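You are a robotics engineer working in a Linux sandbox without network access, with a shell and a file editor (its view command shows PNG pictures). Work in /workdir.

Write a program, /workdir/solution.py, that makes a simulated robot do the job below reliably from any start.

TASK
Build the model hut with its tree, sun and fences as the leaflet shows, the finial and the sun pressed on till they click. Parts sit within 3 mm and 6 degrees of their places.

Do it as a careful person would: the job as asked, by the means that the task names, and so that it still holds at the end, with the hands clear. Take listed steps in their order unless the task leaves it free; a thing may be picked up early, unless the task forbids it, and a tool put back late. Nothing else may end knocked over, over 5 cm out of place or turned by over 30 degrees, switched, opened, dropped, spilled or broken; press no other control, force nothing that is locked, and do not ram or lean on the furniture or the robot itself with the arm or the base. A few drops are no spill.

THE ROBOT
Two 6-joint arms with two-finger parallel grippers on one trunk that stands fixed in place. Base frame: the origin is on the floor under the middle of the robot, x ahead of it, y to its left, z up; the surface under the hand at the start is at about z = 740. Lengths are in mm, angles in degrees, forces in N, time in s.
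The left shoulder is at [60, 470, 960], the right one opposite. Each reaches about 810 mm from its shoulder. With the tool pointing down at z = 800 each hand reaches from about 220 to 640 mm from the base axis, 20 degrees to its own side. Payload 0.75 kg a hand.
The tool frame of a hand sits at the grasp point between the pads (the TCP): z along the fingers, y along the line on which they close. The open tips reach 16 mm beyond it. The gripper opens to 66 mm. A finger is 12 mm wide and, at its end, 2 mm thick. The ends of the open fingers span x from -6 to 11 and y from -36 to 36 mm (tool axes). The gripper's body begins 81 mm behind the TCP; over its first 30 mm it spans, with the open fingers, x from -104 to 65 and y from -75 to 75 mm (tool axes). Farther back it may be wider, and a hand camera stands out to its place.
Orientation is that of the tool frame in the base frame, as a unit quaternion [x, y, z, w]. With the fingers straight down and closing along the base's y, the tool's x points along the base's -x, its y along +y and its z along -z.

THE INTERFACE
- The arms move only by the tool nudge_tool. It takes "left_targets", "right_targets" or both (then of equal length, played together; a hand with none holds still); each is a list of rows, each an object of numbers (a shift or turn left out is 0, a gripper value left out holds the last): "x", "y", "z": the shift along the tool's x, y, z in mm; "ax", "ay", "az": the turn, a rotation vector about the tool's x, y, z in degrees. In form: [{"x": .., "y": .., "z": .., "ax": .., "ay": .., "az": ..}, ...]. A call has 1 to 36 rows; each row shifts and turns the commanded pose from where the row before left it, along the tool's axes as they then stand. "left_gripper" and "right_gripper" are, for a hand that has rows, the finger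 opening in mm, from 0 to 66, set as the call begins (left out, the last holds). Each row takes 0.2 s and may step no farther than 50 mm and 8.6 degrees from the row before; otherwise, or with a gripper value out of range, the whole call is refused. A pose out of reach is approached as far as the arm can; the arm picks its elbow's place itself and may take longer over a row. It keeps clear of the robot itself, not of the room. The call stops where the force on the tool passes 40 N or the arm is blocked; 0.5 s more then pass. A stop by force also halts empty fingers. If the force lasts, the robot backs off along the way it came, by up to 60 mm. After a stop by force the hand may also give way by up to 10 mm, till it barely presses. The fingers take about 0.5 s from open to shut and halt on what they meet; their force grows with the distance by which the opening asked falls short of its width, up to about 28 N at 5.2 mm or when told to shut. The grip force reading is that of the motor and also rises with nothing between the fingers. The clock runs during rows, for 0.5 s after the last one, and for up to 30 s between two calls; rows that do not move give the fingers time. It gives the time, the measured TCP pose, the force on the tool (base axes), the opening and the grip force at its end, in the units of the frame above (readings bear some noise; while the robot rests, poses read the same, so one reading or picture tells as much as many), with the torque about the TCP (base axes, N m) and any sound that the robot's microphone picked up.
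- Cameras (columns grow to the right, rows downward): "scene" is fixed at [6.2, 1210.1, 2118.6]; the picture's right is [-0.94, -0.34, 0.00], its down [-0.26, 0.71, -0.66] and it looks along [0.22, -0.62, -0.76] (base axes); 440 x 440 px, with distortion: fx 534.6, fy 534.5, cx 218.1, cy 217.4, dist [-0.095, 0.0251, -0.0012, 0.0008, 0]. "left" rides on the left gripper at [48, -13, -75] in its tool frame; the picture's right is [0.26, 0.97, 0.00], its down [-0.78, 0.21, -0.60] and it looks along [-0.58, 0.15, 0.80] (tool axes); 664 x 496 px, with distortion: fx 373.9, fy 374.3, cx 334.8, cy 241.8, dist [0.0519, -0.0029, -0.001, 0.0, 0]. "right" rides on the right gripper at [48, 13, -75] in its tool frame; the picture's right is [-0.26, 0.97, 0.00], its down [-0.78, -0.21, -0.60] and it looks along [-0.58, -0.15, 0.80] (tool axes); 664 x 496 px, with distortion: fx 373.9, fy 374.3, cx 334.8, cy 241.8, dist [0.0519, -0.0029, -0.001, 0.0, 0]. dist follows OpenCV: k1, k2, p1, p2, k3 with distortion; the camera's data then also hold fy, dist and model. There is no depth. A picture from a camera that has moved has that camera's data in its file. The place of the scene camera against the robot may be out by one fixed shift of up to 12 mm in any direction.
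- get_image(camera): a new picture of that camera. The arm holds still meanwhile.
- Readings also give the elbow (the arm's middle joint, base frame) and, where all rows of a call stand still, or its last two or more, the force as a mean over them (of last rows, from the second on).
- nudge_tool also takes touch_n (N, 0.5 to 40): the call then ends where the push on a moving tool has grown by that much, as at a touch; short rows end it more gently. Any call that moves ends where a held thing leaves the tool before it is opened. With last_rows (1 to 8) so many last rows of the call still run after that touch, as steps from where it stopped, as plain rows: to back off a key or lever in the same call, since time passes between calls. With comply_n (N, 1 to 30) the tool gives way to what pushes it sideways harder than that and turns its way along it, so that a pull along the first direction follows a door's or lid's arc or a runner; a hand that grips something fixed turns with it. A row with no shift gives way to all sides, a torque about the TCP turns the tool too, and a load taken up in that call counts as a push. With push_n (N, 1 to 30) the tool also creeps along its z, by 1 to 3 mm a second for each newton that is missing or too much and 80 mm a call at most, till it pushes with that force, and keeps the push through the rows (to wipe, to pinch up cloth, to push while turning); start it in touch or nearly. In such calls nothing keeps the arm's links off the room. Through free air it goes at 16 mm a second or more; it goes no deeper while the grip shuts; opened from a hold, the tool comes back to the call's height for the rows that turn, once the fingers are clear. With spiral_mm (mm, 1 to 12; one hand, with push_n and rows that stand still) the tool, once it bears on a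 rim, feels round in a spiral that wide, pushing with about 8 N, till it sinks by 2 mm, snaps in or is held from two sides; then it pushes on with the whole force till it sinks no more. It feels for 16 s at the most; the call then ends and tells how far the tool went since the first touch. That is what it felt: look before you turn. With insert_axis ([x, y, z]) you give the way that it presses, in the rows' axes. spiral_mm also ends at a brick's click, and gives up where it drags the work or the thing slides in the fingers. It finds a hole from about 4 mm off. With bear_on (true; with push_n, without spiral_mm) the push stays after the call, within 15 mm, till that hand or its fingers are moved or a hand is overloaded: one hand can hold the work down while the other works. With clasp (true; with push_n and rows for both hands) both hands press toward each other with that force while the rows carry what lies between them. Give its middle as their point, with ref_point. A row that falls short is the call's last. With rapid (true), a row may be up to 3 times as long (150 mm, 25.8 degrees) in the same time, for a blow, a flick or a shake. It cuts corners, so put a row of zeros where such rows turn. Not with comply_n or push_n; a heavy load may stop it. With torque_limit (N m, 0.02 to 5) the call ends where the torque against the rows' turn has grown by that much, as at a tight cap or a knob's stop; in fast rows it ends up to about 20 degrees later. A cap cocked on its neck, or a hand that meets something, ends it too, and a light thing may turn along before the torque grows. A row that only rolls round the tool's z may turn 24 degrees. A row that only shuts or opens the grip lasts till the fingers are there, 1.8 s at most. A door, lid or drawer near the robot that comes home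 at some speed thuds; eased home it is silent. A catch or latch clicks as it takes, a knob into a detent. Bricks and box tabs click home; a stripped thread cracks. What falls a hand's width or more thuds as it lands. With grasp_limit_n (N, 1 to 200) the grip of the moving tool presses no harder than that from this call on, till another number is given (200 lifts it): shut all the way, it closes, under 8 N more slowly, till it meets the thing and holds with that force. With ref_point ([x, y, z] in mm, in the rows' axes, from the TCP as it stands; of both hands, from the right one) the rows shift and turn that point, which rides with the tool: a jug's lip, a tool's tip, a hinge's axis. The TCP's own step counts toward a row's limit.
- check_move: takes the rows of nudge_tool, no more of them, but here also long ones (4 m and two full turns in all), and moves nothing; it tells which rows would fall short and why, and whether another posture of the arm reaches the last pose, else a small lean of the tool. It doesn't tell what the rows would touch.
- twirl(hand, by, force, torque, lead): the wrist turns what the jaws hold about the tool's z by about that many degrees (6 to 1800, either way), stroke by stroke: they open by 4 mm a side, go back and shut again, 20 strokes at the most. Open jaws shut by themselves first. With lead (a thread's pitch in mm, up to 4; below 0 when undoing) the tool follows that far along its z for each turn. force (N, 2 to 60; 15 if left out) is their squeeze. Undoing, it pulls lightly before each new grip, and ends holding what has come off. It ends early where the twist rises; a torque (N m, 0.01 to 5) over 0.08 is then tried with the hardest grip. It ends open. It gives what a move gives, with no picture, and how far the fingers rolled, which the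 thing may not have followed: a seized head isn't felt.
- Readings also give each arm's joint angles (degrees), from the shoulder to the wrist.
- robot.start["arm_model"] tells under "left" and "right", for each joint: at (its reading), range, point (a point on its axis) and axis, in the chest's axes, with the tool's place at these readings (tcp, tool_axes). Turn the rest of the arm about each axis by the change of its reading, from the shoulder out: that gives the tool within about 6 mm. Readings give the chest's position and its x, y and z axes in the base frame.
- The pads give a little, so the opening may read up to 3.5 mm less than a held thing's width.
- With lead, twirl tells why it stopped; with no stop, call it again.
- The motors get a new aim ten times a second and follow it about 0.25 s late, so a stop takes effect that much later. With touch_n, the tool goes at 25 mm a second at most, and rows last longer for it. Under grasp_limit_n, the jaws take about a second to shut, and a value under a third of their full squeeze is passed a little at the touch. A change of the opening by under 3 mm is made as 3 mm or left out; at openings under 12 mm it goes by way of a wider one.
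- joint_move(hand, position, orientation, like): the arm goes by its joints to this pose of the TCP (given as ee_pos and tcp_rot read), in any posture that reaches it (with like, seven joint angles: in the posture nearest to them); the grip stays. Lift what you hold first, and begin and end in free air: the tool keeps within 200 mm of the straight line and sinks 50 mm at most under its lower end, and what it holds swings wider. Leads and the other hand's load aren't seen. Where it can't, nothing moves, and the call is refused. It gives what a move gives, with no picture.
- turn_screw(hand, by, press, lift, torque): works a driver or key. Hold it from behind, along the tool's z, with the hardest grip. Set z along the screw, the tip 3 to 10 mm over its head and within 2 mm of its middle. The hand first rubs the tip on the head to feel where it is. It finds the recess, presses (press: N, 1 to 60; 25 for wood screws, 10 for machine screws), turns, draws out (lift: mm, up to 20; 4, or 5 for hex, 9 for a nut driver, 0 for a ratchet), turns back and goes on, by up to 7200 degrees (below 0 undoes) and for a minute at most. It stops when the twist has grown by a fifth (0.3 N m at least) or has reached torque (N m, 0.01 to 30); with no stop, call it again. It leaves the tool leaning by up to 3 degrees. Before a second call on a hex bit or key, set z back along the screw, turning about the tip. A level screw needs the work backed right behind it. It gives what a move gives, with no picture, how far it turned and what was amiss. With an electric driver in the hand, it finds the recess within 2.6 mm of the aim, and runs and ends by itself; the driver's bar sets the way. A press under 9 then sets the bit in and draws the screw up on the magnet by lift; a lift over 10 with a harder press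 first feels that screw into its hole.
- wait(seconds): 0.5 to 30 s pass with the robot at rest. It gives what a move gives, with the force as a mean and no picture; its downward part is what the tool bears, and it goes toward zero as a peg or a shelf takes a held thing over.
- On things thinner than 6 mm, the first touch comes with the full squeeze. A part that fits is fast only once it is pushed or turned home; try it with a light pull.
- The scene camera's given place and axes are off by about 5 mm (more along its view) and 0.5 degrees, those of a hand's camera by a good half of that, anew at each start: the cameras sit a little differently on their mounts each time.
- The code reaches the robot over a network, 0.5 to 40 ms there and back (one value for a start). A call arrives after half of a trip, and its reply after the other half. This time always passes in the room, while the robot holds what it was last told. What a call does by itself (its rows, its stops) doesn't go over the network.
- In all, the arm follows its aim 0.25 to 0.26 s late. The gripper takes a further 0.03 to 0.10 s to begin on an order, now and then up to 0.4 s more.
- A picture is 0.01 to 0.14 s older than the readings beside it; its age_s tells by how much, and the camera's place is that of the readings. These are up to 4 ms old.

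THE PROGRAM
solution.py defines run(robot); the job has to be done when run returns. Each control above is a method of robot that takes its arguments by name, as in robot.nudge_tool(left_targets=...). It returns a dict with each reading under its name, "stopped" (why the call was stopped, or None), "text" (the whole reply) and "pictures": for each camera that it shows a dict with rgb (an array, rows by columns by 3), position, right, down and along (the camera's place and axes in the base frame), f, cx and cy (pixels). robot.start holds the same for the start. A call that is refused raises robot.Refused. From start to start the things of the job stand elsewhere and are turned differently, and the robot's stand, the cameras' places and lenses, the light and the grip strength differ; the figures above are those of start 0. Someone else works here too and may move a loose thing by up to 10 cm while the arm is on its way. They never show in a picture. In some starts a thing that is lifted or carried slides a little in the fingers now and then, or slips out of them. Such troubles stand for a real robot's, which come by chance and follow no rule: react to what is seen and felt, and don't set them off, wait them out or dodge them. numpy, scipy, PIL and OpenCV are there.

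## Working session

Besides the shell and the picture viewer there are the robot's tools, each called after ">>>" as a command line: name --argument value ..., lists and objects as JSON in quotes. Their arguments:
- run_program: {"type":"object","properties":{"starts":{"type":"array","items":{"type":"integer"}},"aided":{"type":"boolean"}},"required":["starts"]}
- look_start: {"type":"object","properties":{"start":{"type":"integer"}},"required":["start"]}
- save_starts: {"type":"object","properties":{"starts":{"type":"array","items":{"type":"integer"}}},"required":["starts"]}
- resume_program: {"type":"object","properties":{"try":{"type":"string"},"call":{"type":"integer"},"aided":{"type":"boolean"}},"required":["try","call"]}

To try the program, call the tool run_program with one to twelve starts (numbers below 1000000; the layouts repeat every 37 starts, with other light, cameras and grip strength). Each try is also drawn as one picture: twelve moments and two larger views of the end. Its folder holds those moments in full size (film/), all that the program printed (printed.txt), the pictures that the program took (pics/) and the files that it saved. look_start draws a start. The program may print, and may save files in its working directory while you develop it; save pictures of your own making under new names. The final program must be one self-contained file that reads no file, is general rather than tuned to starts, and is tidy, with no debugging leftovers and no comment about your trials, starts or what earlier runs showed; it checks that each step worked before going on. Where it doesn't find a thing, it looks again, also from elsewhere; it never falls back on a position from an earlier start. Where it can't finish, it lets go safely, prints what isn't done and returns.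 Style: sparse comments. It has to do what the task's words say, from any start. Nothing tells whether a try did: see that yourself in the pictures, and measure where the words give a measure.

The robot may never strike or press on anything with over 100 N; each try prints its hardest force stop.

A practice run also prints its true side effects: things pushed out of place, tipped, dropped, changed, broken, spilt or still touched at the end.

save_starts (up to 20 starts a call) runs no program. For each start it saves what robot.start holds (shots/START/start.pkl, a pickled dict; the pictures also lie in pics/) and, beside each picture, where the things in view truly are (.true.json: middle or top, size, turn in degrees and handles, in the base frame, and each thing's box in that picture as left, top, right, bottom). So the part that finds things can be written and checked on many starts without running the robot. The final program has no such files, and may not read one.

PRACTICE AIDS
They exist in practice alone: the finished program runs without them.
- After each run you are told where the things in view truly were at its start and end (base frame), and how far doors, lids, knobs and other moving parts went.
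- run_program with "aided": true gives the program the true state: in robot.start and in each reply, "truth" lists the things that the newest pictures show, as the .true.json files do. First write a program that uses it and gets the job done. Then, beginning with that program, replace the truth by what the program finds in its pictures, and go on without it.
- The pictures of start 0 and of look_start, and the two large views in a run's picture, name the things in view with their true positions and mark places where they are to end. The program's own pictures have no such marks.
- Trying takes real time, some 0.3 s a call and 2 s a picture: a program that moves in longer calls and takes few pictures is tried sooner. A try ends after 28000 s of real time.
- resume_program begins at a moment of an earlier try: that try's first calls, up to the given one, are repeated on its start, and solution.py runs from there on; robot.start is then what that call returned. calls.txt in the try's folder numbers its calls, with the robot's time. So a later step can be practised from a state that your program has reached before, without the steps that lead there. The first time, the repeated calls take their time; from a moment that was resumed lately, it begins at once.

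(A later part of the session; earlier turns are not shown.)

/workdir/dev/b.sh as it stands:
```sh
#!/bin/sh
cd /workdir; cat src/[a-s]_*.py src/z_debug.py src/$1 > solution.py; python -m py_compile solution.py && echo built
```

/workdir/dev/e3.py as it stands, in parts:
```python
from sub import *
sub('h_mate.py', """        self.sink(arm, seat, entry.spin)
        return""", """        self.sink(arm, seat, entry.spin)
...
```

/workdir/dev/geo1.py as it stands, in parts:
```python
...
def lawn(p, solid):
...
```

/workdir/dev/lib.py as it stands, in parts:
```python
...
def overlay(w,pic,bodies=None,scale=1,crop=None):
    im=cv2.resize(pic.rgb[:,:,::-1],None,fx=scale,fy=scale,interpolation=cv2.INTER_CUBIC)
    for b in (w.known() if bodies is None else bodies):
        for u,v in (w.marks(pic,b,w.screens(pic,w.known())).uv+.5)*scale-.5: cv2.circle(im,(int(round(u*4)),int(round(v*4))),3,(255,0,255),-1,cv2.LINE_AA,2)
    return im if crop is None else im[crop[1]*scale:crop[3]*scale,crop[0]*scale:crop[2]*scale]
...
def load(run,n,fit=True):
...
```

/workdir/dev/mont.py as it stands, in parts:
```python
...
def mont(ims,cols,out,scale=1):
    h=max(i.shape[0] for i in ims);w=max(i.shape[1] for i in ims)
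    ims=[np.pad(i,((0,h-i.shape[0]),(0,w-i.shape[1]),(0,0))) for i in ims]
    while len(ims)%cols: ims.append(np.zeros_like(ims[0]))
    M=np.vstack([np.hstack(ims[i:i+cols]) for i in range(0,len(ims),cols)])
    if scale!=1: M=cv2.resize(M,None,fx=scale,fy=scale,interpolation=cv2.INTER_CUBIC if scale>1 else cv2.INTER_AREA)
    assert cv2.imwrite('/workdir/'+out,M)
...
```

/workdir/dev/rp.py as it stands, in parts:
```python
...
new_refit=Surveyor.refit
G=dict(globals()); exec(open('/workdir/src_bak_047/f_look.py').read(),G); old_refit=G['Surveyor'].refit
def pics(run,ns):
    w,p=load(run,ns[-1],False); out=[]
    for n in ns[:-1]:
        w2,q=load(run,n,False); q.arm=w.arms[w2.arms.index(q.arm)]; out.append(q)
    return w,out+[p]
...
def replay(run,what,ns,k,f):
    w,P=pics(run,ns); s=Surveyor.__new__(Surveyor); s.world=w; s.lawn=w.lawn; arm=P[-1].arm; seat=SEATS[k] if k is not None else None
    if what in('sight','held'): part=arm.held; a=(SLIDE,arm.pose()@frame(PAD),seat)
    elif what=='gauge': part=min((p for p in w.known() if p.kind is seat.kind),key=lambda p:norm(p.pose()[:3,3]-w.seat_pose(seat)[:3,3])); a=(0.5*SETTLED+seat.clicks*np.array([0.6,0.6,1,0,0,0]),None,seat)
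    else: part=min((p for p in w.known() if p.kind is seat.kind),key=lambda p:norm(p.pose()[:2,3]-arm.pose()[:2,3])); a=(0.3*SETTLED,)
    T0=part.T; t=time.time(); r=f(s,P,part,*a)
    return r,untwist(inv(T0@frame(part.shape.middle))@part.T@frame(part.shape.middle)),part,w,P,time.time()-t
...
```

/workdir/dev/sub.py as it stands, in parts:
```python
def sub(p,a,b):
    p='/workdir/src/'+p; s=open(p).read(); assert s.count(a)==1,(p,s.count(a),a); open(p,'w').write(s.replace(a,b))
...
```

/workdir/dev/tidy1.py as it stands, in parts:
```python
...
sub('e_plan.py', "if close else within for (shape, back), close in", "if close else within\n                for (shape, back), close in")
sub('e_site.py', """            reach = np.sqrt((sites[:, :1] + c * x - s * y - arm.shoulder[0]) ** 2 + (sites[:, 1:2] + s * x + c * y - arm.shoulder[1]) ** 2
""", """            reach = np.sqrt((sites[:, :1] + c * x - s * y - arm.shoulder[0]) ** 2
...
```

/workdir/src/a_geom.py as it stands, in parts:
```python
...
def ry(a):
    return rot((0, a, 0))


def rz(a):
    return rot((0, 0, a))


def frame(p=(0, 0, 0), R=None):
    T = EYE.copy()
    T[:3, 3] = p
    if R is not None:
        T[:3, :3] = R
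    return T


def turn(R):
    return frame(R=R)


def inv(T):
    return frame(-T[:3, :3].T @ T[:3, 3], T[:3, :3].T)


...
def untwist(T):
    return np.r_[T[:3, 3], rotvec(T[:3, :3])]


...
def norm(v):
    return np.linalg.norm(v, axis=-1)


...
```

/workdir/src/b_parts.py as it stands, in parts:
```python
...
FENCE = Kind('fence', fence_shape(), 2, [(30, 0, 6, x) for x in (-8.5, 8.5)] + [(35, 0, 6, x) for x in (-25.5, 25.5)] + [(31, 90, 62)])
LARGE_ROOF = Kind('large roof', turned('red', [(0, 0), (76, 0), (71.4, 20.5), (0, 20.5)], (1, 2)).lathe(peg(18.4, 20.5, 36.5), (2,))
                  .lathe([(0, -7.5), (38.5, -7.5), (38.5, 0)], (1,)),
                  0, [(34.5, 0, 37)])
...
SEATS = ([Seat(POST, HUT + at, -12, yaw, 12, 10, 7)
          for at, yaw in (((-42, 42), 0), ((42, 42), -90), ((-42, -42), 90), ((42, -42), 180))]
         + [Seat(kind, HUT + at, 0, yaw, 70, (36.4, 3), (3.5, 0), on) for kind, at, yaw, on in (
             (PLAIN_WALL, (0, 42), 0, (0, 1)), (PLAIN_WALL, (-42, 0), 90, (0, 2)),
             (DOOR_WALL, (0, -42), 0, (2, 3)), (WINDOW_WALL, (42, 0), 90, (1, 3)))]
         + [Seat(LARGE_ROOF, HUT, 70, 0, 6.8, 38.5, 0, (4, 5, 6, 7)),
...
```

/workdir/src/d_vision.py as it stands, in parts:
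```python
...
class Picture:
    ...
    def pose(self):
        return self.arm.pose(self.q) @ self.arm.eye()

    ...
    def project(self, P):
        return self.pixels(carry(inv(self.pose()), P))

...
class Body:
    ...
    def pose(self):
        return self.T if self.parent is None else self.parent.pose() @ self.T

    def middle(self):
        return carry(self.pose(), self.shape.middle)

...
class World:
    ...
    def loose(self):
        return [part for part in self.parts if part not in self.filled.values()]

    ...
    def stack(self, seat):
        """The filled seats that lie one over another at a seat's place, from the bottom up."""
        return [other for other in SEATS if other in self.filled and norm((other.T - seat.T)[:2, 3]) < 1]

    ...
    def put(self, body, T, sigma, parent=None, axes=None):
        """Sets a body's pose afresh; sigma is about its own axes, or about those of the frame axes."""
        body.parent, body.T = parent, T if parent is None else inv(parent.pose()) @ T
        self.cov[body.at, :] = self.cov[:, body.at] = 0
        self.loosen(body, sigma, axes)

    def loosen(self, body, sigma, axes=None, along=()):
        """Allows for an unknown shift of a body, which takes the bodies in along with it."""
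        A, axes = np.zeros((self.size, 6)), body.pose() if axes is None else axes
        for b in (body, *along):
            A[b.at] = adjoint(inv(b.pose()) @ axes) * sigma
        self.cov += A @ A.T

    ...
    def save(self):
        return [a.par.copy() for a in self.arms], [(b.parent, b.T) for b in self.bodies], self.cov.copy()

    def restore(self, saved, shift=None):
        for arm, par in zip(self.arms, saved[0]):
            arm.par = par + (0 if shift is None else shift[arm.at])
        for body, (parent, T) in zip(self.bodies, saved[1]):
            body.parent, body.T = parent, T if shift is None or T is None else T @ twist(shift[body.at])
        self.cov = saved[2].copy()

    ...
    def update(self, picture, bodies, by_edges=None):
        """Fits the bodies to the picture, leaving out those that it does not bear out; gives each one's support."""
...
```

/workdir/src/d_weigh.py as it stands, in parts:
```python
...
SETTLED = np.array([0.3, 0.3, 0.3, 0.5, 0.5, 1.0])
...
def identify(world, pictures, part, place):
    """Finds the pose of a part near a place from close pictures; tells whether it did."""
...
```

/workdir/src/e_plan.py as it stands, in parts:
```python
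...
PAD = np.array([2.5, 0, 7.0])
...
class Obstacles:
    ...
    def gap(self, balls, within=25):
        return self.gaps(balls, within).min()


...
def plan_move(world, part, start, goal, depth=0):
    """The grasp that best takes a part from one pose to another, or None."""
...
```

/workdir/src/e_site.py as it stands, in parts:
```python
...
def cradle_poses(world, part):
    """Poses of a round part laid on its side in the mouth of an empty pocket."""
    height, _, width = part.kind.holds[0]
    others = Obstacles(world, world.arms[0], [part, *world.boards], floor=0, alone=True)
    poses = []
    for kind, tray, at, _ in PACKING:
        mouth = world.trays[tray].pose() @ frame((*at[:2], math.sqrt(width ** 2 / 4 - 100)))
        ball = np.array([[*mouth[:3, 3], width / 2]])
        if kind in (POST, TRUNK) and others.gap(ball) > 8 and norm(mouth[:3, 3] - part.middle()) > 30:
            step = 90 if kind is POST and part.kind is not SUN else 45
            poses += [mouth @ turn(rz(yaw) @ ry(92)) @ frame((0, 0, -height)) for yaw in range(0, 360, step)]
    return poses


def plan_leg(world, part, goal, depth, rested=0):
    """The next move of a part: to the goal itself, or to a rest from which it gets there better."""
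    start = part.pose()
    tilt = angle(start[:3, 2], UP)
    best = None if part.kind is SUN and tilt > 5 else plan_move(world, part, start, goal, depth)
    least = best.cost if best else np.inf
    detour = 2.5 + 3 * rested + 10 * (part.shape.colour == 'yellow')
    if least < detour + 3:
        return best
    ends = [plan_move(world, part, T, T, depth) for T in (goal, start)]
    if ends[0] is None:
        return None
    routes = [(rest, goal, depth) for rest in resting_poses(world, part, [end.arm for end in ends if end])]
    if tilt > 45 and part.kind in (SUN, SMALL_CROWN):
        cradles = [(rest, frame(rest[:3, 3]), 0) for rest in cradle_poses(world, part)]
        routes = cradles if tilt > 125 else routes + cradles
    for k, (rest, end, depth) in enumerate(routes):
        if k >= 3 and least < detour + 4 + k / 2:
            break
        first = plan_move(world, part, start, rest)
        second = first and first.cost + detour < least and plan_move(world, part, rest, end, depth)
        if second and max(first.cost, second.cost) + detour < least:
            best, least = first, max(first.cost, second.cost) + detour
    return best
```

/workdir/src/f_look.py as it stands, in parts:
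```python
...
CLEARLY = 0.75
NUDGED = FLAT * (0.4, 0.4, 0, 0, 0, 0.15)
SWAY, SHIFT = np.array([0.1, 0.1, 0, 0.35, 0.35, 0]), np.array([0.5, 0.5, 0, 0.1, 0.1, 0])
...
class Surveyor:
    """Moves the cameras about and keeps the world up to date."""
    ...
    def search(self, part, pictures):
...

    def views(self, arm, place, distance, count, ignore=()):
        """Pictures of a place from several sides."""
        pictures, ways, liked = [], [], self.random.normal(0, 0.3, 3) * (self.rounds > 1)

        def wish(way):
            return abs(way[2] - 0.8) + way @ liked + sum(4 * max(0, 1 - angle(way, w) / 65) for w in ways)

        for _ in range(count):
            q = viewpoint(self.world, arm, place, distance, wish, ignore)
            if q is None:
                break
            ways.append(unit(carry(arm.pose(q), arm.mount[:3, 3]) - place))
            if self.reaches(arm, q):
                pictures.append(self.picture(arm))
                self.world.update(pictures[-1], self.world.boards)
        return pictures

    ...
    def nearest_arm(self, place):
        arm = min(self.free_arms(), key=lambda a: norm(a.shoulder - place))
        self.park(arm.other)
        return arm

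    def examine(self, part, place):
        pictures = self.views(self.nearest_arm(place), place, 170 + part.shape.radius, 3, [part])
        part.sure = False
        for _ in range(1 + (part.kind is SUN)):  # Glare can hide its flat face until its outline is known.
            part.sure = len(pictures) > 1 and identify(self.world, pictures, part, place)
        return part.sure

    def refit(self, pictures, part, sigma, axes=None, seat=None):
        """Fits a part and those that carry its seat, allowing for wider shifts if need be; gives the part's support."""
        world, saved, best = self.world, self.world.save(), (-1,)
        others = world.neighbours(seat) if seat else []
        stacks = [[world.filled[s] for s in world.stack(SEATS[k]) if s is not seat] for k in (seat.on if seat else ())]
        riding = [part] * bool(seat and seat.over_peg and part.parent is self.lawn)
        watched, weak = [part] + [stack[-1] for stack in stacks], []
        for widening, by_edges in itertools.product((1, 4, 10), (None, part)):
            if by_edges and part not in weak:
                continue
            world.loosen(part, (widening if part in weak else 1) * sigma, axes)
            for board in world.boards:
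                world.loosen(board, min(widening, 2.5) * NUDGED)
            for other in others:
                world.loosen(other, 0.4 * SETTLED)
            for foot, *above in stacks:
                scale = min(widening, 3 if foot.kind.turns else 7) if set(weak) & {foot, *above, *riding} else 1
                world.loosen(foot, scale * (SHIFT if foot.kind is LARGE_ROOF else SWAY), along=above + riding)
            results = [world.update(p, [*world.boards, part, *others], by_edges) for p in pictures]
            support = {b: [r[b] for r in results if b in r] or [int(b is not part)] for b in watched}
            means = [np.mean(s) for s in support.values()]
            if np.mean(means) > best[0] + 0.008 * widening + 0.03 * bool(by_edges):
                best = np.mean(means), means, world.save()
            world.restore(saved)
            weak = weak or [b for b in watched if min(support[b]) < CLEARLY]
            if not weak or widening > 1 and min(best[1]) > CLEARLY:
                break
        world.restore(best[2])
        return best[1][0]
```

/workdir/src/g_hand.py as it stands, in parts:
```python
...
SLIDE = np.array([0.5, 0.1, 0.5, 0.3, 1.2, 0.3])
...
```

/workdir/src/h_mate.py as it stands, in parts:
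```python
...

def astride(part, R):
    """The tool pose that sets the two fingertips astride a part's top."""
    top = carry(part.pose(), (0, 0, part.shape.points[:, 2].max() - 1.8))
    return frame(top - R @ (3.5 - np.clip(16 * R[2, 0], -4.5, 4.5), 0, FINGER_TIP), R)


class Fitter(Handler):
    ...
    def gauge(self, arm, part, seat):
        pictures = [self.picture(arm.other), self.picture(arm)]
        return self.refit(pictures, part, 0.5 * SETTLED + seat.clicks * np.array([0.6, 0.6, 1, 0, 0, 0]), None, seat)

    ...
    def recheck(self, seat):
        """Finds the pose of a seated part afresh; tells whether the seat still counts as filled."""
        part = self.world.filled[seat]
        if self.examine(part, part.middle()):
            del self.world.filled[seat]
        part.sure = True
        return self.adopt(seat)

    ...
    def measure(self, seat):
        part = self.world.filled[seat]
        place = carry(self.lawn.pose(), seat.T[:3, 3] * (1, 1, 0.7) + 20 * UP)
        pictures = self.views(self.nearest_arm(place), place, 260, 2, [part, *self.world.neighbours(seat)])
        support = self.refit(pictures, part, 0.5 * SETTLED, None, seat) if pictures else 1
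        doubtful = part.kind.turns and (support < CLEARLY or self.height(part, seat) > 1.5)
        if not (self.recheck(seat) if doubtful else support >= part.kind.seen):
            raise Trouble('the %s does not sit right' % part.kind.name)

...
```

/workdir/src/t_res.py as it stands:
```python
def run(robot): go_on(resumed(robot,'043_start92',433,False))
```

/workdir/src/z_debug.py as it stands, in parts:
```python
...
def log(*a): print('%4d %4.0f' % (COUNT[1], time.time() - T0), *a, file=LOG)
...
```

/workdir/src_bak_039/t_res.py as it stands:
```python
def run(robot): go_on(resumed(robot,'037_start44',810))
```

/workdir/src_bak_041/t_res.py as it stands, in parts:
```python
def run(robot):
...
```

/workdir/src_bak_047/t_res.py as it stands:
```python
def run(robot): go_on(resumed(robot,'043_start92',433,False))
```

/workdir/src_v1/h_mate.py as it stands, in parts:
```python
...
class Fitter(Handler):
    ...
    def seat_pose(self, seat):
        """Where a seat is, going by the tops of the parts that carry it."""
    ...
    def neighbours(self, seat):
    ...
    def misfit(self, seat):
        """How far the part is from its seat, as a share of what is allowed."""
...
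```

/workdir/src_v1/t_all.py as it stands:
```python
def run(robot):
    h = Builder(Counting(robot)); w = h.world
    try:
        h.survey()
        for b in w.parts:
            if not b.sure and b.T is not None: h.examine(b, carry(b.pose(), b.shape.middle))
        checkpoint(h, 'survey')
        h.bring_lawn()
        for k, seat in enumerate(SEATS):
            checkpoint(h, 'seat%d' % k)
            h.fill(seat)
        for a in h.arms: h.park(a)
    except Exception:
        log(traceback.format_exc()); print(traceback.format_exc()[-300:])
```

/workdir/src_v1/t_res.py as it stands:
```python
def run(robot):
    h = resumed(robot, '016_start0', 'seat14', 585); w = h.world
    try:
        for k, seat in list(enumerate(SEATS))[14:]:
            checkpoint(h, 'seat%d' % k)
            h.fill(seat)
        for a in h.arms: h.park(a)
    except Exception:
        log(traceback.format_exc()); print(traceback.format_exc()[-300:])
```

```bash
cd /workdir; awk '/seat17/{f=1} f' runs/041_start79/log.txt | grep -v "   pic" | head -24 | cut -c1-190; cat > dev/a_tmp.py <<'E'
from rp import *
ims=[]
for run,ns,k in (('041_start79',[198,199],17),('041_start74',[122,123],11)):
  for f in (old_refit,new_refit):
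    r,d,part,w,P,t=replay(run,'sight',ns,k,f)
    for p in P:
        w.update(p,[*w.boards,part]) if 0 else None
        u,v=np.clip(p.project(part.middle()[None])[0].astype(int),(100,100),(564,396))
        ims.append(overlay(w,p,[part],2,(u-100,v-100,u+100,v+100)))
mont(ims,4,'v/a.png')
E
python dev/a_tmp.py
```

```text
 777 1525    CHECKPOINT seat17 call 777
 777 1525 TAKE fence left cost 1.6 lean 0 [25.5  0.  35. ] 6 22 22 from [460.9 368.  748. ] yaw 86 tilt 0.0 to [336.  15. 756.] pic 196
 786 1538  closed 4.6 33.1 [-0.45  0.   -0.28  0.   -0.1  -0.  ]
 788 1542  held 4.6 [-0.16  0.25  0.15 -6.16 -2.23  0.15]
 792 1563  sight 0.68 hold [-24.81   4.91 -43.7 ] rel [ 3.86  3.2  31.08 11.63 -6.66  0.03] seat [0. 0. 0.] pic 199
 793 1565     at [ 1.1   1.44 18.   11.91 -5.13 -0.26] err [-0.55 -0.01 -0.3 ] F [-3.6, 8.1, 1.0]
 794 1566     at [ 1.2   1.44 18.01 11.91 -5.13 -0.26] err [-0.45 -0.01 -0.3 ] F [-3.1, 7.0, 1.2]
 795 1567     at [ 1.52  0.83 14.56 11.99 -4.86  0.21] err [-0.14 -0.62 -0.75] F [-5.7, 10.4, 1.5]
 796 1568     at [ 2.75  1.73 14.34 12.06 -5.14 -0.26] err [ 1.09  0.28 -0.96] F [2.5, -5.3, -3.6]
 797 1569     at [-0.68  0.22 13.26 11.83 -4.7   0.14] err [-2.34 -1.23 -2.05] F [1.8, -5.9, -3.7]
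 798 1570     at [ 1.    1.48 16.15 11.99 -4.87  0.13] err [-0.66  0.03  0.85] F [-5.0, 8.3, -2.0]
 799 1571     at [ 3.8   2.37 15.96 12.14 -5.53 -0.07] err [2.15 0.92 0.66] F [2.0, -4.0, 3.2]
 800 1578     at [ 1.01 -0.79  9.19  0.27 -0.42 -0.06] err [2.31 0.51 6.19] F [-9.2, 14.2, 5.4]
 801 1581     at [ 1.44  0.18  9.11  0.19 -0.33 -0.07] err [1.44 0.18 4.93] F [-6.4, 12.3, 7.8]
 803 1586  sight 0.83 hold [-28.7   -0.13 -41.06] rel [-1.92 -3.28 12.38 -6.37  4.13  0.07] seat [0. 0. 0.] pic 201
 803 1586  ENTER fen False [-1. -1.] [ 5 12] [-1.92 -3.28 12.38 -6.37  4.13  0.07]
 807 1594  sight 0.95 hold [-28.69  -0.05 -40.85] rel [-0.76  1.94 35.22 12.34  4.86  0.18] seat [0. 0. 0.] pic 203
 808 1595     at [-0.67  2.09 19.85 12.25  4.88  0.04] err [0.98 0.64 1.54] F [0.7, -2.2, 3.1]
 809 1595     at [-1.23  2.85 19.16 12.18  4.96  0.04] err [0.43 1.4  0.86] F [1.1, -2.4, 2.9]
 810 1596     at [-1.88  2.5  16.41 12.18  4.8  -0.1 ] err [-0.23  1.05  1.1 ] F [1.6, -2.2, 2.5]
 811 1597     at [-2.39  0.91 16.37 12.03  5.3  -0.04] err [-0.74 -0.54  1.07] F [-5.4, 12.3, 1.2]
 812 1597     at [-1.96  1.15 15.02 12.02  5.13 -0.11] err [-0.31 -0.3  -0.29] F [-1.5, 3.0, 2.3]
 813 1606     at [ 4.92  0.55 10.4   0.49 -0.69 -0.06] err [3.62 1.85 7.4 ] F [-6.9, 11.0, 6.9]
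 814 1609     at [ 3.21  0.36 10.39  0.02 -0.67 -0.06] err [3.21 0.36 4.99] F [1.3, -4.6, 9.9]
```

View /workdir/v/a.png

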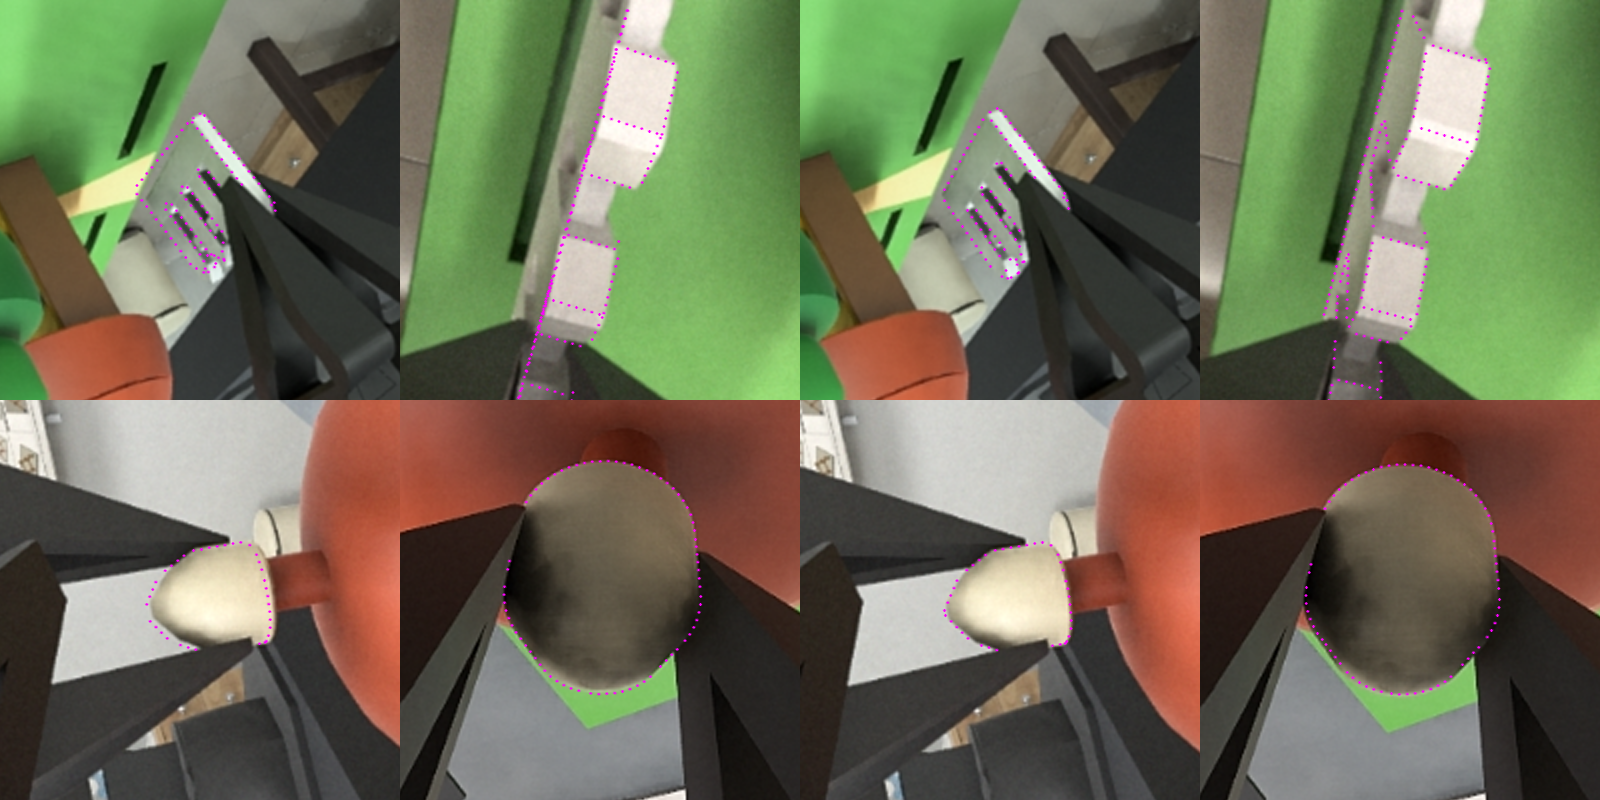

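```bash
cd /workdir; cat > dev/a_tmp.py <<'E'
from lib import *
import re
for f in sorted(glob.glob('/workdir/runs/0[34][1379]*/log.txt'))[int(sys.argv[1])::2]:
    run=f.split('/')[-2]; take=None
    for l in open(f):
        if 'TAKE' in l: take=l
        m=re.search(r'   pic (\d+) ',l)
        if m: n=int(m[1])
        if ' held ' in l and 'REPLY' not in l and take and 'TAKE fence' in take:
            out=[]
            for e in (0,1):
                w,p=load(run,n,False); part=p.arm.held; T0=part.T
                w.loosen(part,SLIDE,p.arm.pose()@frame(PAD))
                r=w.update(p,[*w.boards,part],part if e else None)
                out.append((r.get(part,0),untwist(inv(frame(PAD))@part.T@inv(T0)@frame(PAD))))
            print('DIFF' if abs(out[0][0]-out[1][0])>0.04 or abs(out[0][1]-out[1][1]).max()>1.5 else 'same',run,n,'%.2f %.2f'%(out[0][0],out[1][0]),out[0][1],out[1][1])
E
export OMP_NUM_THREADS=1 OPENBLAS_NUM_THREADS=1; (python dev/a_tmp.py 0 > v/rp1.txt & python dev/a_tmp.py 1 > v/rp2.txt; wait); cat v/rp1.txt v/rp2.txt | cut -d' ' -f1 | sort | uniq -c; grep -h "DIFF" v/rp1.txt v/rp2.txt | cut -c6-170 | head -40
```

```text
     43 DIFF
     70 same
037_start112 208 0.56 0.92 [-2.75  0.07 -0.89  0.06 -5.31 -0.26] [-1.74  0.06 -0.86 -0.01 -0.32 -0.12]
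037_start201 208 0.65 0.97 [ 0.15  1.08  0.27 -7.36 -2.36  0.2 ] [ 0.66  0.05 -0.34 -0.28 -0.25 -0.15]
037_start44 199 0.93 0.78 [-1.    0.08 -0.12 -0.12  0.12 -0.02] [-0.75 -0.07 -0.27  1.16  1.29 -0.2 ]
039_start45 179 0.65 0.61 [ 0.51 -0.01 -1.24 -0.02  0.35 -0.06] [ 0.64  0.09  0.15 -0.01 -0.57  0.01]
039_start45 235 0.82 0.92 [ 0.5  -0.14 -0.51 -1.36 -0.99 -0.13] [ 0.14  0.03  0.67 -1.19 -0.33 -0.12]
039_start45 275 0.79 0.92 [ 0.71 -0.17 -0.15 -1.37 -2.76  0.01] [-0.35  0.05  0.59 -1.01  0.07 -0.09]
039_start49 173 0.67 0.87 [-0.36  0.02 -0.49 -0.1   1.11 -0.28] [-0.36  0.03 -1.26 -0.18 -0.93 -0.05]
039_start51 205 0.65 0.82 [-0.52  0.03 -0.45 -0.    0.93 -0.17] [-0.56  0.03 -0.92 -0.31 -1.04 -0.19]
039_start55 183 0.78 0.77 [-0.21  0.02 -1.47  0.54  0.34  0.03] [-0.22  0.15  0.04  0.58 -0.42  0.09]
039_start55 193 0.86 0.98 [-1.12 -0.12 -0.32 -0.12 -2.86  0.33] [-2.1   0.12  0.36  0.27 -0.4   0.25]
041_start76 174 0.91 0.86 [-2.62  0.16 -0.23  0.25  0.75  0.08] [-2.17  0.16  0.68  0.15 -0.79  0.16]
041_start78 192 0.96 0.81 [-1.44  0.03 -0.13 -0.13  0.01 -0.08] [-0.2  -0.39  0.89  3.71  6.41 -1.22]
041_start80 193 0.85 0.81 [ 0.84 -0.03 -0.7   0.25 -1.07 -0.  ] [ 0.44  0.14  0.51  0.44 -0.62  0.05]
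041_start82 161 0.58 0.70 [-1.31  0.15  0.15  0.35 -0.42  0.15] [-1.   -0.03 -1.34  0.24 -0.47  0.13]
041_start82 173 0.92 0.92 [ 0.45 -0.08 -1.77 -0.4  -1.97  0.19] [ 0.41 -0.21 -0.2  -0.38 -2.62  0.18]
041_start84 203 0.95 0.77 [ 1.31  0.06 -0.48 -0.07 -0.19  0.13] [ 1.72 -0.07 -0.04  1.48  3.06 -0.38]
043_start77 215 0.71 0.67 [ 0.34 -0.06 -0.99 -0.45 -1.02 -0.03] [-0.06  0.08  0.22 -0.3  -0.36  0.01]
043_start77 231 0.88 0.97 [-0.85  0.05 -0.28 -0.56  0.82  0.13] [-0.29  0.06  0.67 -0.67 -0.86  0.21]
047_start100 202 0.75 0.96 [-0.15 -0.    0.24 -0.38  0.94  0.06] [-0.83  0.07  0.18 -0.22 -0.16  0.17]
047_start92 183 0.63 0.63 [-0.7  -0.05 -0.29 -0.42 -2.54  0.01] [-1.45  0.1  -0.12 -0.13 -0.4  -0.08]
047_start92 197 0.64 0.94 [ 1.45 -0.21  0.67 -0.5  -3.31  0.21] [-1.04  0.06 -0.01  0.05  0.14 -0.16]
037_start21 193 0.84 0.91 [-1.7   0.15 -0.15  0.19 -2.31  0.42] [-1.02  0.09 -0.36 -0.01  0.05  0.03]
037_start21 205 0.82 0.96 [-0.   -0.2   1.23 -0.32  0.76 -0.07] [ 0.39 -0.07  3.12 -0.35 -0.84 -0.02]
037_start58 180 0.96 0.94 [ 0.3  -0.02 -1.29  0.15 -0.27  0.24] [ 0.08  0.15  0.43  0.24 -0.71  0.26]
037_start58 190 0.89 0.94 [0.08 0.23 0.34 0.54 1.31 0.05] [ 0.78  0.17  0.82  0.37 -0.81  0.22]
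039_start48 257 0.90 0.94 [-0.95 -0.08 -0.6   0.12 -0.82  0.04] [-0.96 -0.07 -0.55  0.11 -0.89  0.03]
039_start50 215 0.85 0.97 [-0.56 -0.06 -0.91 -0.49 -1.04  0.14] [-0.93  0.1   0.23 -0.33 -0.43  0.15]
039_start57 191 0.43 0.94 [-0.  0.  0.  0.  0.  0.] [-1.06  0.03 -0.46 -0.29  0.31  0.06]
041_start75 182 0.59 0.69 [-0.3   0.02  0.27  0.36  1.41  0.36] [-0.29  0.03 -0.47  0.2  -0.76  0.41]
041_start75 190 0.83 0.87 [ 0.34  0.09  0.13  0.1   1.62 -0.16] [ 0.93  0.04  0.68 -0.07 -0.29 -0.06]
041_start77 265 0.87 0.65 [-0.73 -0.06 -1.4  -0.38  0.17  0.21] [-0.14 -0.02 -0.17 -0.48 -1.67  0.32]
041_start77 281 0.92 0.97 [-0.44  0.1   0.45 -0.35 -0.91  0.09] [-0.31  0.08  0.37 -0.36 -0.96  0.07]
041_start79 197 0.68 0.94 [ 0.02  1.04  0.51 -6.13 -2.08  0.16] [ 0.53  0.09 -0.11  0.39  0.07  0.01]
041_start81 199 0.86 0.96 [-0.88 -0.03  0.36 -0.77 -2.79  0.43] [-1.61  0.05  0.05 -0.52 -0.56  0.34]
041_start85 256 0.94 0.90 [-1.   -0.07 -0.68 -0.81  0.12 -0.  ] [-0.97  0.05  0.77 -0.77 -0.69  0.05]
043_start86 170 0.64 0.83 [-0.32  0.07  0.06  0.26  1.28 -0.01] [-0.28  0.06 -0.81  0.08 -0.73  0.16]
043_start88 209 0.91 0.92 [-1.26 -0.13 -1.08 -0.51 -0.29  0.45] [-1.34  0.03  0.74 -0.45 -1.14  0.53]
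043_start90 212 0.84 0.96 [-0.    0.17 -0.25  0.34  1.21  0.1 ] [ 0.41  0.15  0.26  0.22 -0.58  0.23]
047_start95 176 0.92 0.90 [ 0.37  0.04 -0.17  0.2  -1.47  0.17] [ 0.59  0.07  0.28  0.16  0.36 -0.08]
047_start95 188 0.87 0.96 [-0.42  0.09 -0.33 -0.47  0.9  -0.14] [ 0.02  0.08  0.33 -0.58 -0.83 -0.03]
```

```bash
cd /workdir; cat > dev/e_tmp.py <<'E'
from sub import *
s=open('../src/f_look.py').read()
s=s[:s.index('    def refit(')]+'''    def refit(self, pictures, part, sigma, axes=None, seat=None):
        """Fits a part and those that carry its seat, allowing for wider shifts if need be; gives the part's support."""
        world, saved = self.world, self.world.save()
        others = world.neighbours(seat) if seat else []
        stacks = [[world.filled[s] for s in world.stack(SEATS[k]) if s is not seat] for k in (seat.on if seat else ())]
        riding = [part] * bool(seat and seat.over_peg and part.parent is self.lawn)
        watched, weak, trials = [part] + [stack[-1] for stack in stacks], [], []

        def trial(widening, by_edges=None):
            world.loosen(part, (widening if part in weak else 1) * sigma, axes)
            for board in world.boards:
                world.loosen(board, min(widening, 2.5) * NUDGED)
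            for other in others:
                world.loosen(other, 0.4 * SETTLED)
            for foot, *above in stacks:
                scale = min(widening, 3 if foot.kind.turns else 7) if set(weak) & {foot, *above, *riding} else 1
                world.loosen(foot, scale * (SHIFT if foot.kind is LARGE_ROOF else SWAY), along=above + riding)
            results = [world.update(p, [*world.boards, part, *others], by_edges) for p in pictures]
            support = {b: [r[b] for r in results if b in r] or [int(b is not part)] for b in watched}
            score = np.mean([np.mean(s) for s in support.values()]) - 0.01 * widening - 0.03 * bool(by_edges)
            trials.append((score, support, world.save()))
            world.restore(saved)
            return min(support[part])

        for widening in (1, 4, 10):
            if trial(widening) < (CLEARLY if weak or part.parent not in self.arms else 0.9):
                trial(widening, part)
            _, support, state = max(trials, key=lambda t: t[0])
            weak += [b for b in watched if widening == 1 and min(support[b]) < CLEARLY]
            if not weak or widening > 1 and all(np.mean(s) > CLEARLY for s in support.values()):
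                break
        world.restore(state)
        return np.mean(support[part])
'''
open('../src/f_look.py','w').write(s)
sub('f_look.py','''    def views(self, arm, place, distance, count, ignore=()):
        """Pictures of a place from several sides."""
        pictures, ways, liked = [], [], self.random.normal(0, 0.3, 3) * (self.rounds > 1)
''','''    def views(self, arm, place, distance, count, ignore=(), toward=0):
        """Pictures of a place from several sides, by choice looking toward a direction."""
        pictures, ways, liked = [], [], toward + self.random.normal(0, 0.3, 3) * (self.rounds > 1)
''')
sub('h_mate.py','''def astride(part, R):''','''def play(kind):
    """How far a part may sit off its seat; a fence may be left with one end on the rim."""
    return np.array([0.35, 0.1, 0.35, 0.2, 0.6, 0.3]) if kind is FENCE else 0.5 * SETTLED


def astride(part, R):''')
sub('h_mate.py','''part, 0.5 * SETTLED + seat.clicks''','''part, play(part.kind) + seat.clicks''')
sub('h_mate.py','''        pictures = self.views(self.nearest_arm(place), place, 260, 2, [part, *self.world.neighbours(seat)])
        support = self.refit(pictures, part, 0.5 * SETTLED, None, seat) if pictures else 1
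''','''        toward = 1.5 * self.lawn.pose()[:3, 1] * (part.kind is FENCE)
        pictures = self.views(self.nearest_arm(place), place, 260, 2, [part, *self.world.neighbours(seat)], toward)
        support = self.refit(pictures, part, play(part.kind), None, seat) if pictures else 1
''')
sub('h_mate.py','''        if self.examine(part, part.middle()):
            del self.world.filled[seat]
        part.sure = True
''','''        self.examine(part, part.middle())
        del self.world.filled[seat]
        part.sure = True
''')
sub('e_site.py','''    """Poses of a round part laid on its side in the mouth of an empty pocket."""''','''    """Poses of a round part laid on its side in the mouth of an empty pocket, each with the pose that it may roll to."""''')
sub('e_site.py',''' and others.gap(ball) > 8 and norm(mouth[:3, 3] - part.middle()) > 30:''',''' and others.gap(ball) > 8:''')
sub('e_site.py','''            poses += [mouth @ turn(rz(yaw) @ ry(92)) @ frame((0, 0, -height)) for yaw in range(0, 360, step)]
''','''            poses += [[mouth @ turn(rz(yaw) @ ry(tilt)) @ frame((0, 0, -height)) for tilt in (90, 104)] for yaw in range(0, 360, step)]
''')
sub('e_site.py','''[(rest, goal, depth) for rest in resting_poses''','''[(rest, rest, goal, depth) for rest in resting_poses''')
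sub('e_site.py','''[(rest, frame(rest[:3, 3]), 0) for rest in cradle_poses(world, part)]''','''[(rest, rolled, frame(rest[:3, 3]), 0) for rest, rolled in cradle_poses(world, part)]''')
sub('e_site.py','''for k, (rest, end, depth) in enumerate(routes):''','''for k, (rest, settled, end, depth) in enumerate(routes):''')
sub('e_site.py','''plan_move(world, part, rest, end, depth)''','''plan_move(world, part, settled, end, depth)''')
E
cd dev; python e_tmp.py; cd ..; cat > dev/a_tmp.py <<'E'
from rp import *
for ns in ([245,246],[235,236],[247,248,249],[248,246]):
    w,P=pics('047_start99',ns); seat=SEATS[18]; s=Surveyor.__new__(Surveyor); s.world=w; s.lawn=w.lawn; s.arms=w.arms
    part=w.filled.get(seat) or min((p for p in w.loose()),key=lambda p:p.misfit(w.seat_pose(seat)))
    T0=part.pose()
    w.put(part,w.seat_pose(seat)@min(FENCE.spins,key=lambda s:np.abs((w.seat_pose(seat)@s-T0)[:3,:3]).sum()),SETTLED,w.lawn); T0=part.pose()
    r=s.refit(P,part,play(FENCE),None,seat); print(ns,r,untwist(inv(T0)@part.pose()))
    if len(ns)==3:
        part.sure=False; print(identify(w,P,part,part.middle()),untwist(inv(T0)@part.pose()))
E
sed -i 's/s.lawn=w.lawn; arm=/s.lawn=w.lawn; s.arms=w.arms; arm=/' dev/rp.py; python dev/a_tmp.py; grep -n "trouble1" runs/047_start98/log.txt
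```

```text
[245, 246] 0.7992697153214103 [-4.48 -0.2   4.37 -0.11  6.95  0.68]
[235, 236] 0.9133062615751988 [-6.49  0.05  5.12 -0.01 10.27  0.64]
[247, 248, 249] 0.8560322561296724 [-6.08 -0.04  5.87 -0.05  9.88  0.62]
True [-6.45 -0.04  6.23 -0.17 10.29  0.53]
[248, 246] 0.9235010940181141 [-5.6   0.11  5.51  0.39  9.4   0.55]
569: 690 1203    CHECKPOINT trouble1 call 690
```

```bash
cd /workdir; echo "def run(robot): go_on(resumed(robot,'047_start98',690))" > src/t_res.py; dev/b.sh t_res.py
```

```text
built
```

>>> resume_program --try "047_start98" --call 690

```text
start 98: the program ran to its end; ended at 1652 s after 252 calls; force stops 0; side effects: none; picture: runs/048_start98/film.png
truly, at the start (base frame, mm): model lawn middle [509.0, 74.0, 753.0], turned -148.0 degrees; grooved corner post middle [397.0, 508.0, 789.0], turned -95.0 degrees; grooved corner post middle [392.0, 452.0, 789.0], turned -95.0 degrees; grooved corner post middle [388.0, 397.0, 789.0], turned -95.0 degrees; grooved corner post middle [384.0, 341.0, 789.0], turned -95.0 degrees; door wall middle [532.0, 468.0, 783.0], turned -95.0 degrees; window wall middle [523.0, 359.0, 783.0], turned -95.0 degrees; plain wall middle [607.0, 462.0, 783.0], turned -95.0 degrees; plain wall middle [598.0, 353.0, 783.0], turned -95.0 degrees; picket fence middle [460.0, 474.0, 770.0], turned -95.0 degrees; picket fence middle [452.0, 364.0, 770.0], turned -95.0 degrees; large roof tier middle [594.0, -189.0, 772.0], turned -90.0 degrees; medium roof tier middle [440.0, -182.0, 776.0], turned -90.0 degrees; small roof tier middle [422.0, -310.0, 775.0], turned -90.0 degrees; tree trunk middle [513.0, -335.0, 801.0], turned -90.0 degrees; large tree crown middle [571.0,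 -323.0, 769.0], turned -90.0 degrees
truly, at the end (base frame, mm): model lawn middle [432.0, 92.0, 753.0], turned -106.0 degrees; grooved corner post middle [403.0, 80.0, 795.0], turned -16.0 degrees; grooved corner post middle [427.0, 161.0, 795.0], turned -106.0 degrees; grooved corner post middle [484.0, 56.0, 795.0], turned 74.0 degrees; grooved corner post middle [508.0, 137.0, 795.0], turned 164.0 degrees; door wall middle [415.0, 121.0, 801.0], turned -106.0 degrees; window wall middle [445.0, 67.0, 801.0], turned 164.0 degrees; plain wall middle [468.0, 149.0, 801.0], turned -17.0 degrees; picket fence middle [377.0, 189.0, 778.0], turned 74.0 degrees; picket fence middle [346.0, 82.0, 778.0], turned -106.0 degrees; large roof tier middle [455.0, 107.0, 850.0], turned -104.0 degrees; medium roof tier middle [455.0, 107.0, 875.0], turned -133.0 degrees; small roof tier middle [456.0, 108.0, 897.0], turned 60.0 degrees; tree trunk middle [441.0, -23.0, 809.0], turned -59.0 degrees; large tree crown middle [441.0, -23.0, 839.0], turned -76.0 degrees; small tree crown middle [441.0, -23.0, 863.0], turned -161.0 degrees
The model is built.
```

```bash
cd /workdir; grep -E "TAKE|TROUBLE|INSPECT|PUT|LOCK|ENTER|EXAMINE|GAUGE|MEASURE" runs/048_start98/log.txt | cut -c1-190; dev/b.sh t_all.py
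```

```text
 699 1181 EXAMINE small crown True [ 519. -334.  776.] [ 505.6 -333.5  778.8] yaw -140 tilt 104.6 pic 3
 699 1192 TAKE small crown right cost 7.3 lean 90 [ 0.  0. 13.] 42 58 58 from [ 505.6 -333.5  778.8] yaw -140 tilt 104.6 to [ 505. -343.  776.] pic 4
 718 1230 TAKE small crown right cost 7.3 lean 90 [ 0.  0. 13.] 42 58 58 from [ 507.3 -339.2  778.2] yaw -138 tilt 106.7 to [ 505. -344.  776.] pic 8
 737 1250 TAKE small crown right cost 8.2 lean 60 [ 0.  0. 13.] 42 48 58 from [ 507.4 -341.3  777.6] yaw -135 tilt 99.5 to [443. -22. 850.] pic 12
 768 1288  ENTER sc True [0.71 0.71] [0 0] [0.52 0.55 1.18 0.4  0.03 0.  ]
 772 1293 GAUGE small crown 0.97 [ 0.25  0.15  0.43 -0.48 -0.2   0.  ] misfit 0.22 pic 17
 784 1317 EXAMINE sun True [497. 416. 773.] [497.6 416.8 757.2] yaw -0 tilt 0.0 pic 20
 784 1318 TAKE sun left cost 1.8 lean 0 [ 0.   0.  13.3] 34 50 50 from [497.6 416.8 757.2] yaw -0 tilt 0.0 to [541. 196. 893.] pic 21
 817 1373  ENTER sun True [0.71 0.71] [0 0] [ 1.42 -1.42 -6.29 -1.46  0.1   0.01]
 821 1377 GAUGE sun 1.00 [-0.05 -0.17  1.52  0.49 -0.11  0.  ] misfit 0.69 pic 28
 827 1385 GAUGE sun 0.97 [ 0.09  0.04  1.17  0.59 -0.16  0.  ] misfit 0.57 pic 30
 841 1409 GAUGE sun 0.99 [ 0.25  0.15  0.12  0.62 -0.47  0.  ] misfit 0.33 pic 32
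 841 1409 LOCK True
 841 1409 TAKE fence left cost 1.6 lean 0 [25.5  0.  35. ] 6 22 22 from [456.  365.2 748. ] yaw 85 tilt 0.0 to [349.  83. 756.] pic 33
 867 1452  ENTER fen True [-1. -1.] [ 5 12] [-0.56 -0.43  1.33  0.36  0.04 -0.21]
 871 1458 GAUGE fence 0.89 [-0.18 -0.11  0.35 -0.   -0.13 -0.08] misfit 0.14 pic 40
 871 1458 TAKE fence left cost 1.5 lean 10 [-8.5  0.  30. ] 6 22 22 from [466.2 473.9 748. ] yaw 85 tilt 0.0 to [381. 191. 756.] pic 41
 900 1501  ENTER fen True [ 1. -1.] [ 5 12] [ 0.13  0.18  0.55  0.4   0.14 -0.05]
 904 1506 GAUGE fence 0.90 [-0.04  0.07 -0.09 -0.1   0.22  0.1 ] misfit 0.05 pic 48
 912 1517 MEASURE finial [ 1.38 -0.76] [ 1.25 -0.37] [0.73 0.45] [0.86 0.11] pic 50
 920 1526 MEASURE small crown [0.06 0.66] [0.02 0.88] [0.42 0.88] pic 52
 928 1535 MEASURE sun [-0.22  0.35] [-0.43  0.36] pic 54
 934 1543 MEASURE fence [-0.29 -0.06] pic 56
 940 1551 MEASURE fence [0.1  0.17] pic 58
 940 1551 INSPECT pos:0.08 pos:0.29 pos:0.09 pos:0.09 pw:0.30 pw:0.23 dw:0.36 ww:0.40 lr:0.65 mr:0.68 sr:0.51 fin:0.45 pol:0.22 tru:0.22 lc:0.35 sc:0.35 sun:0.37 fen:0.23 fen:0.07
built
```

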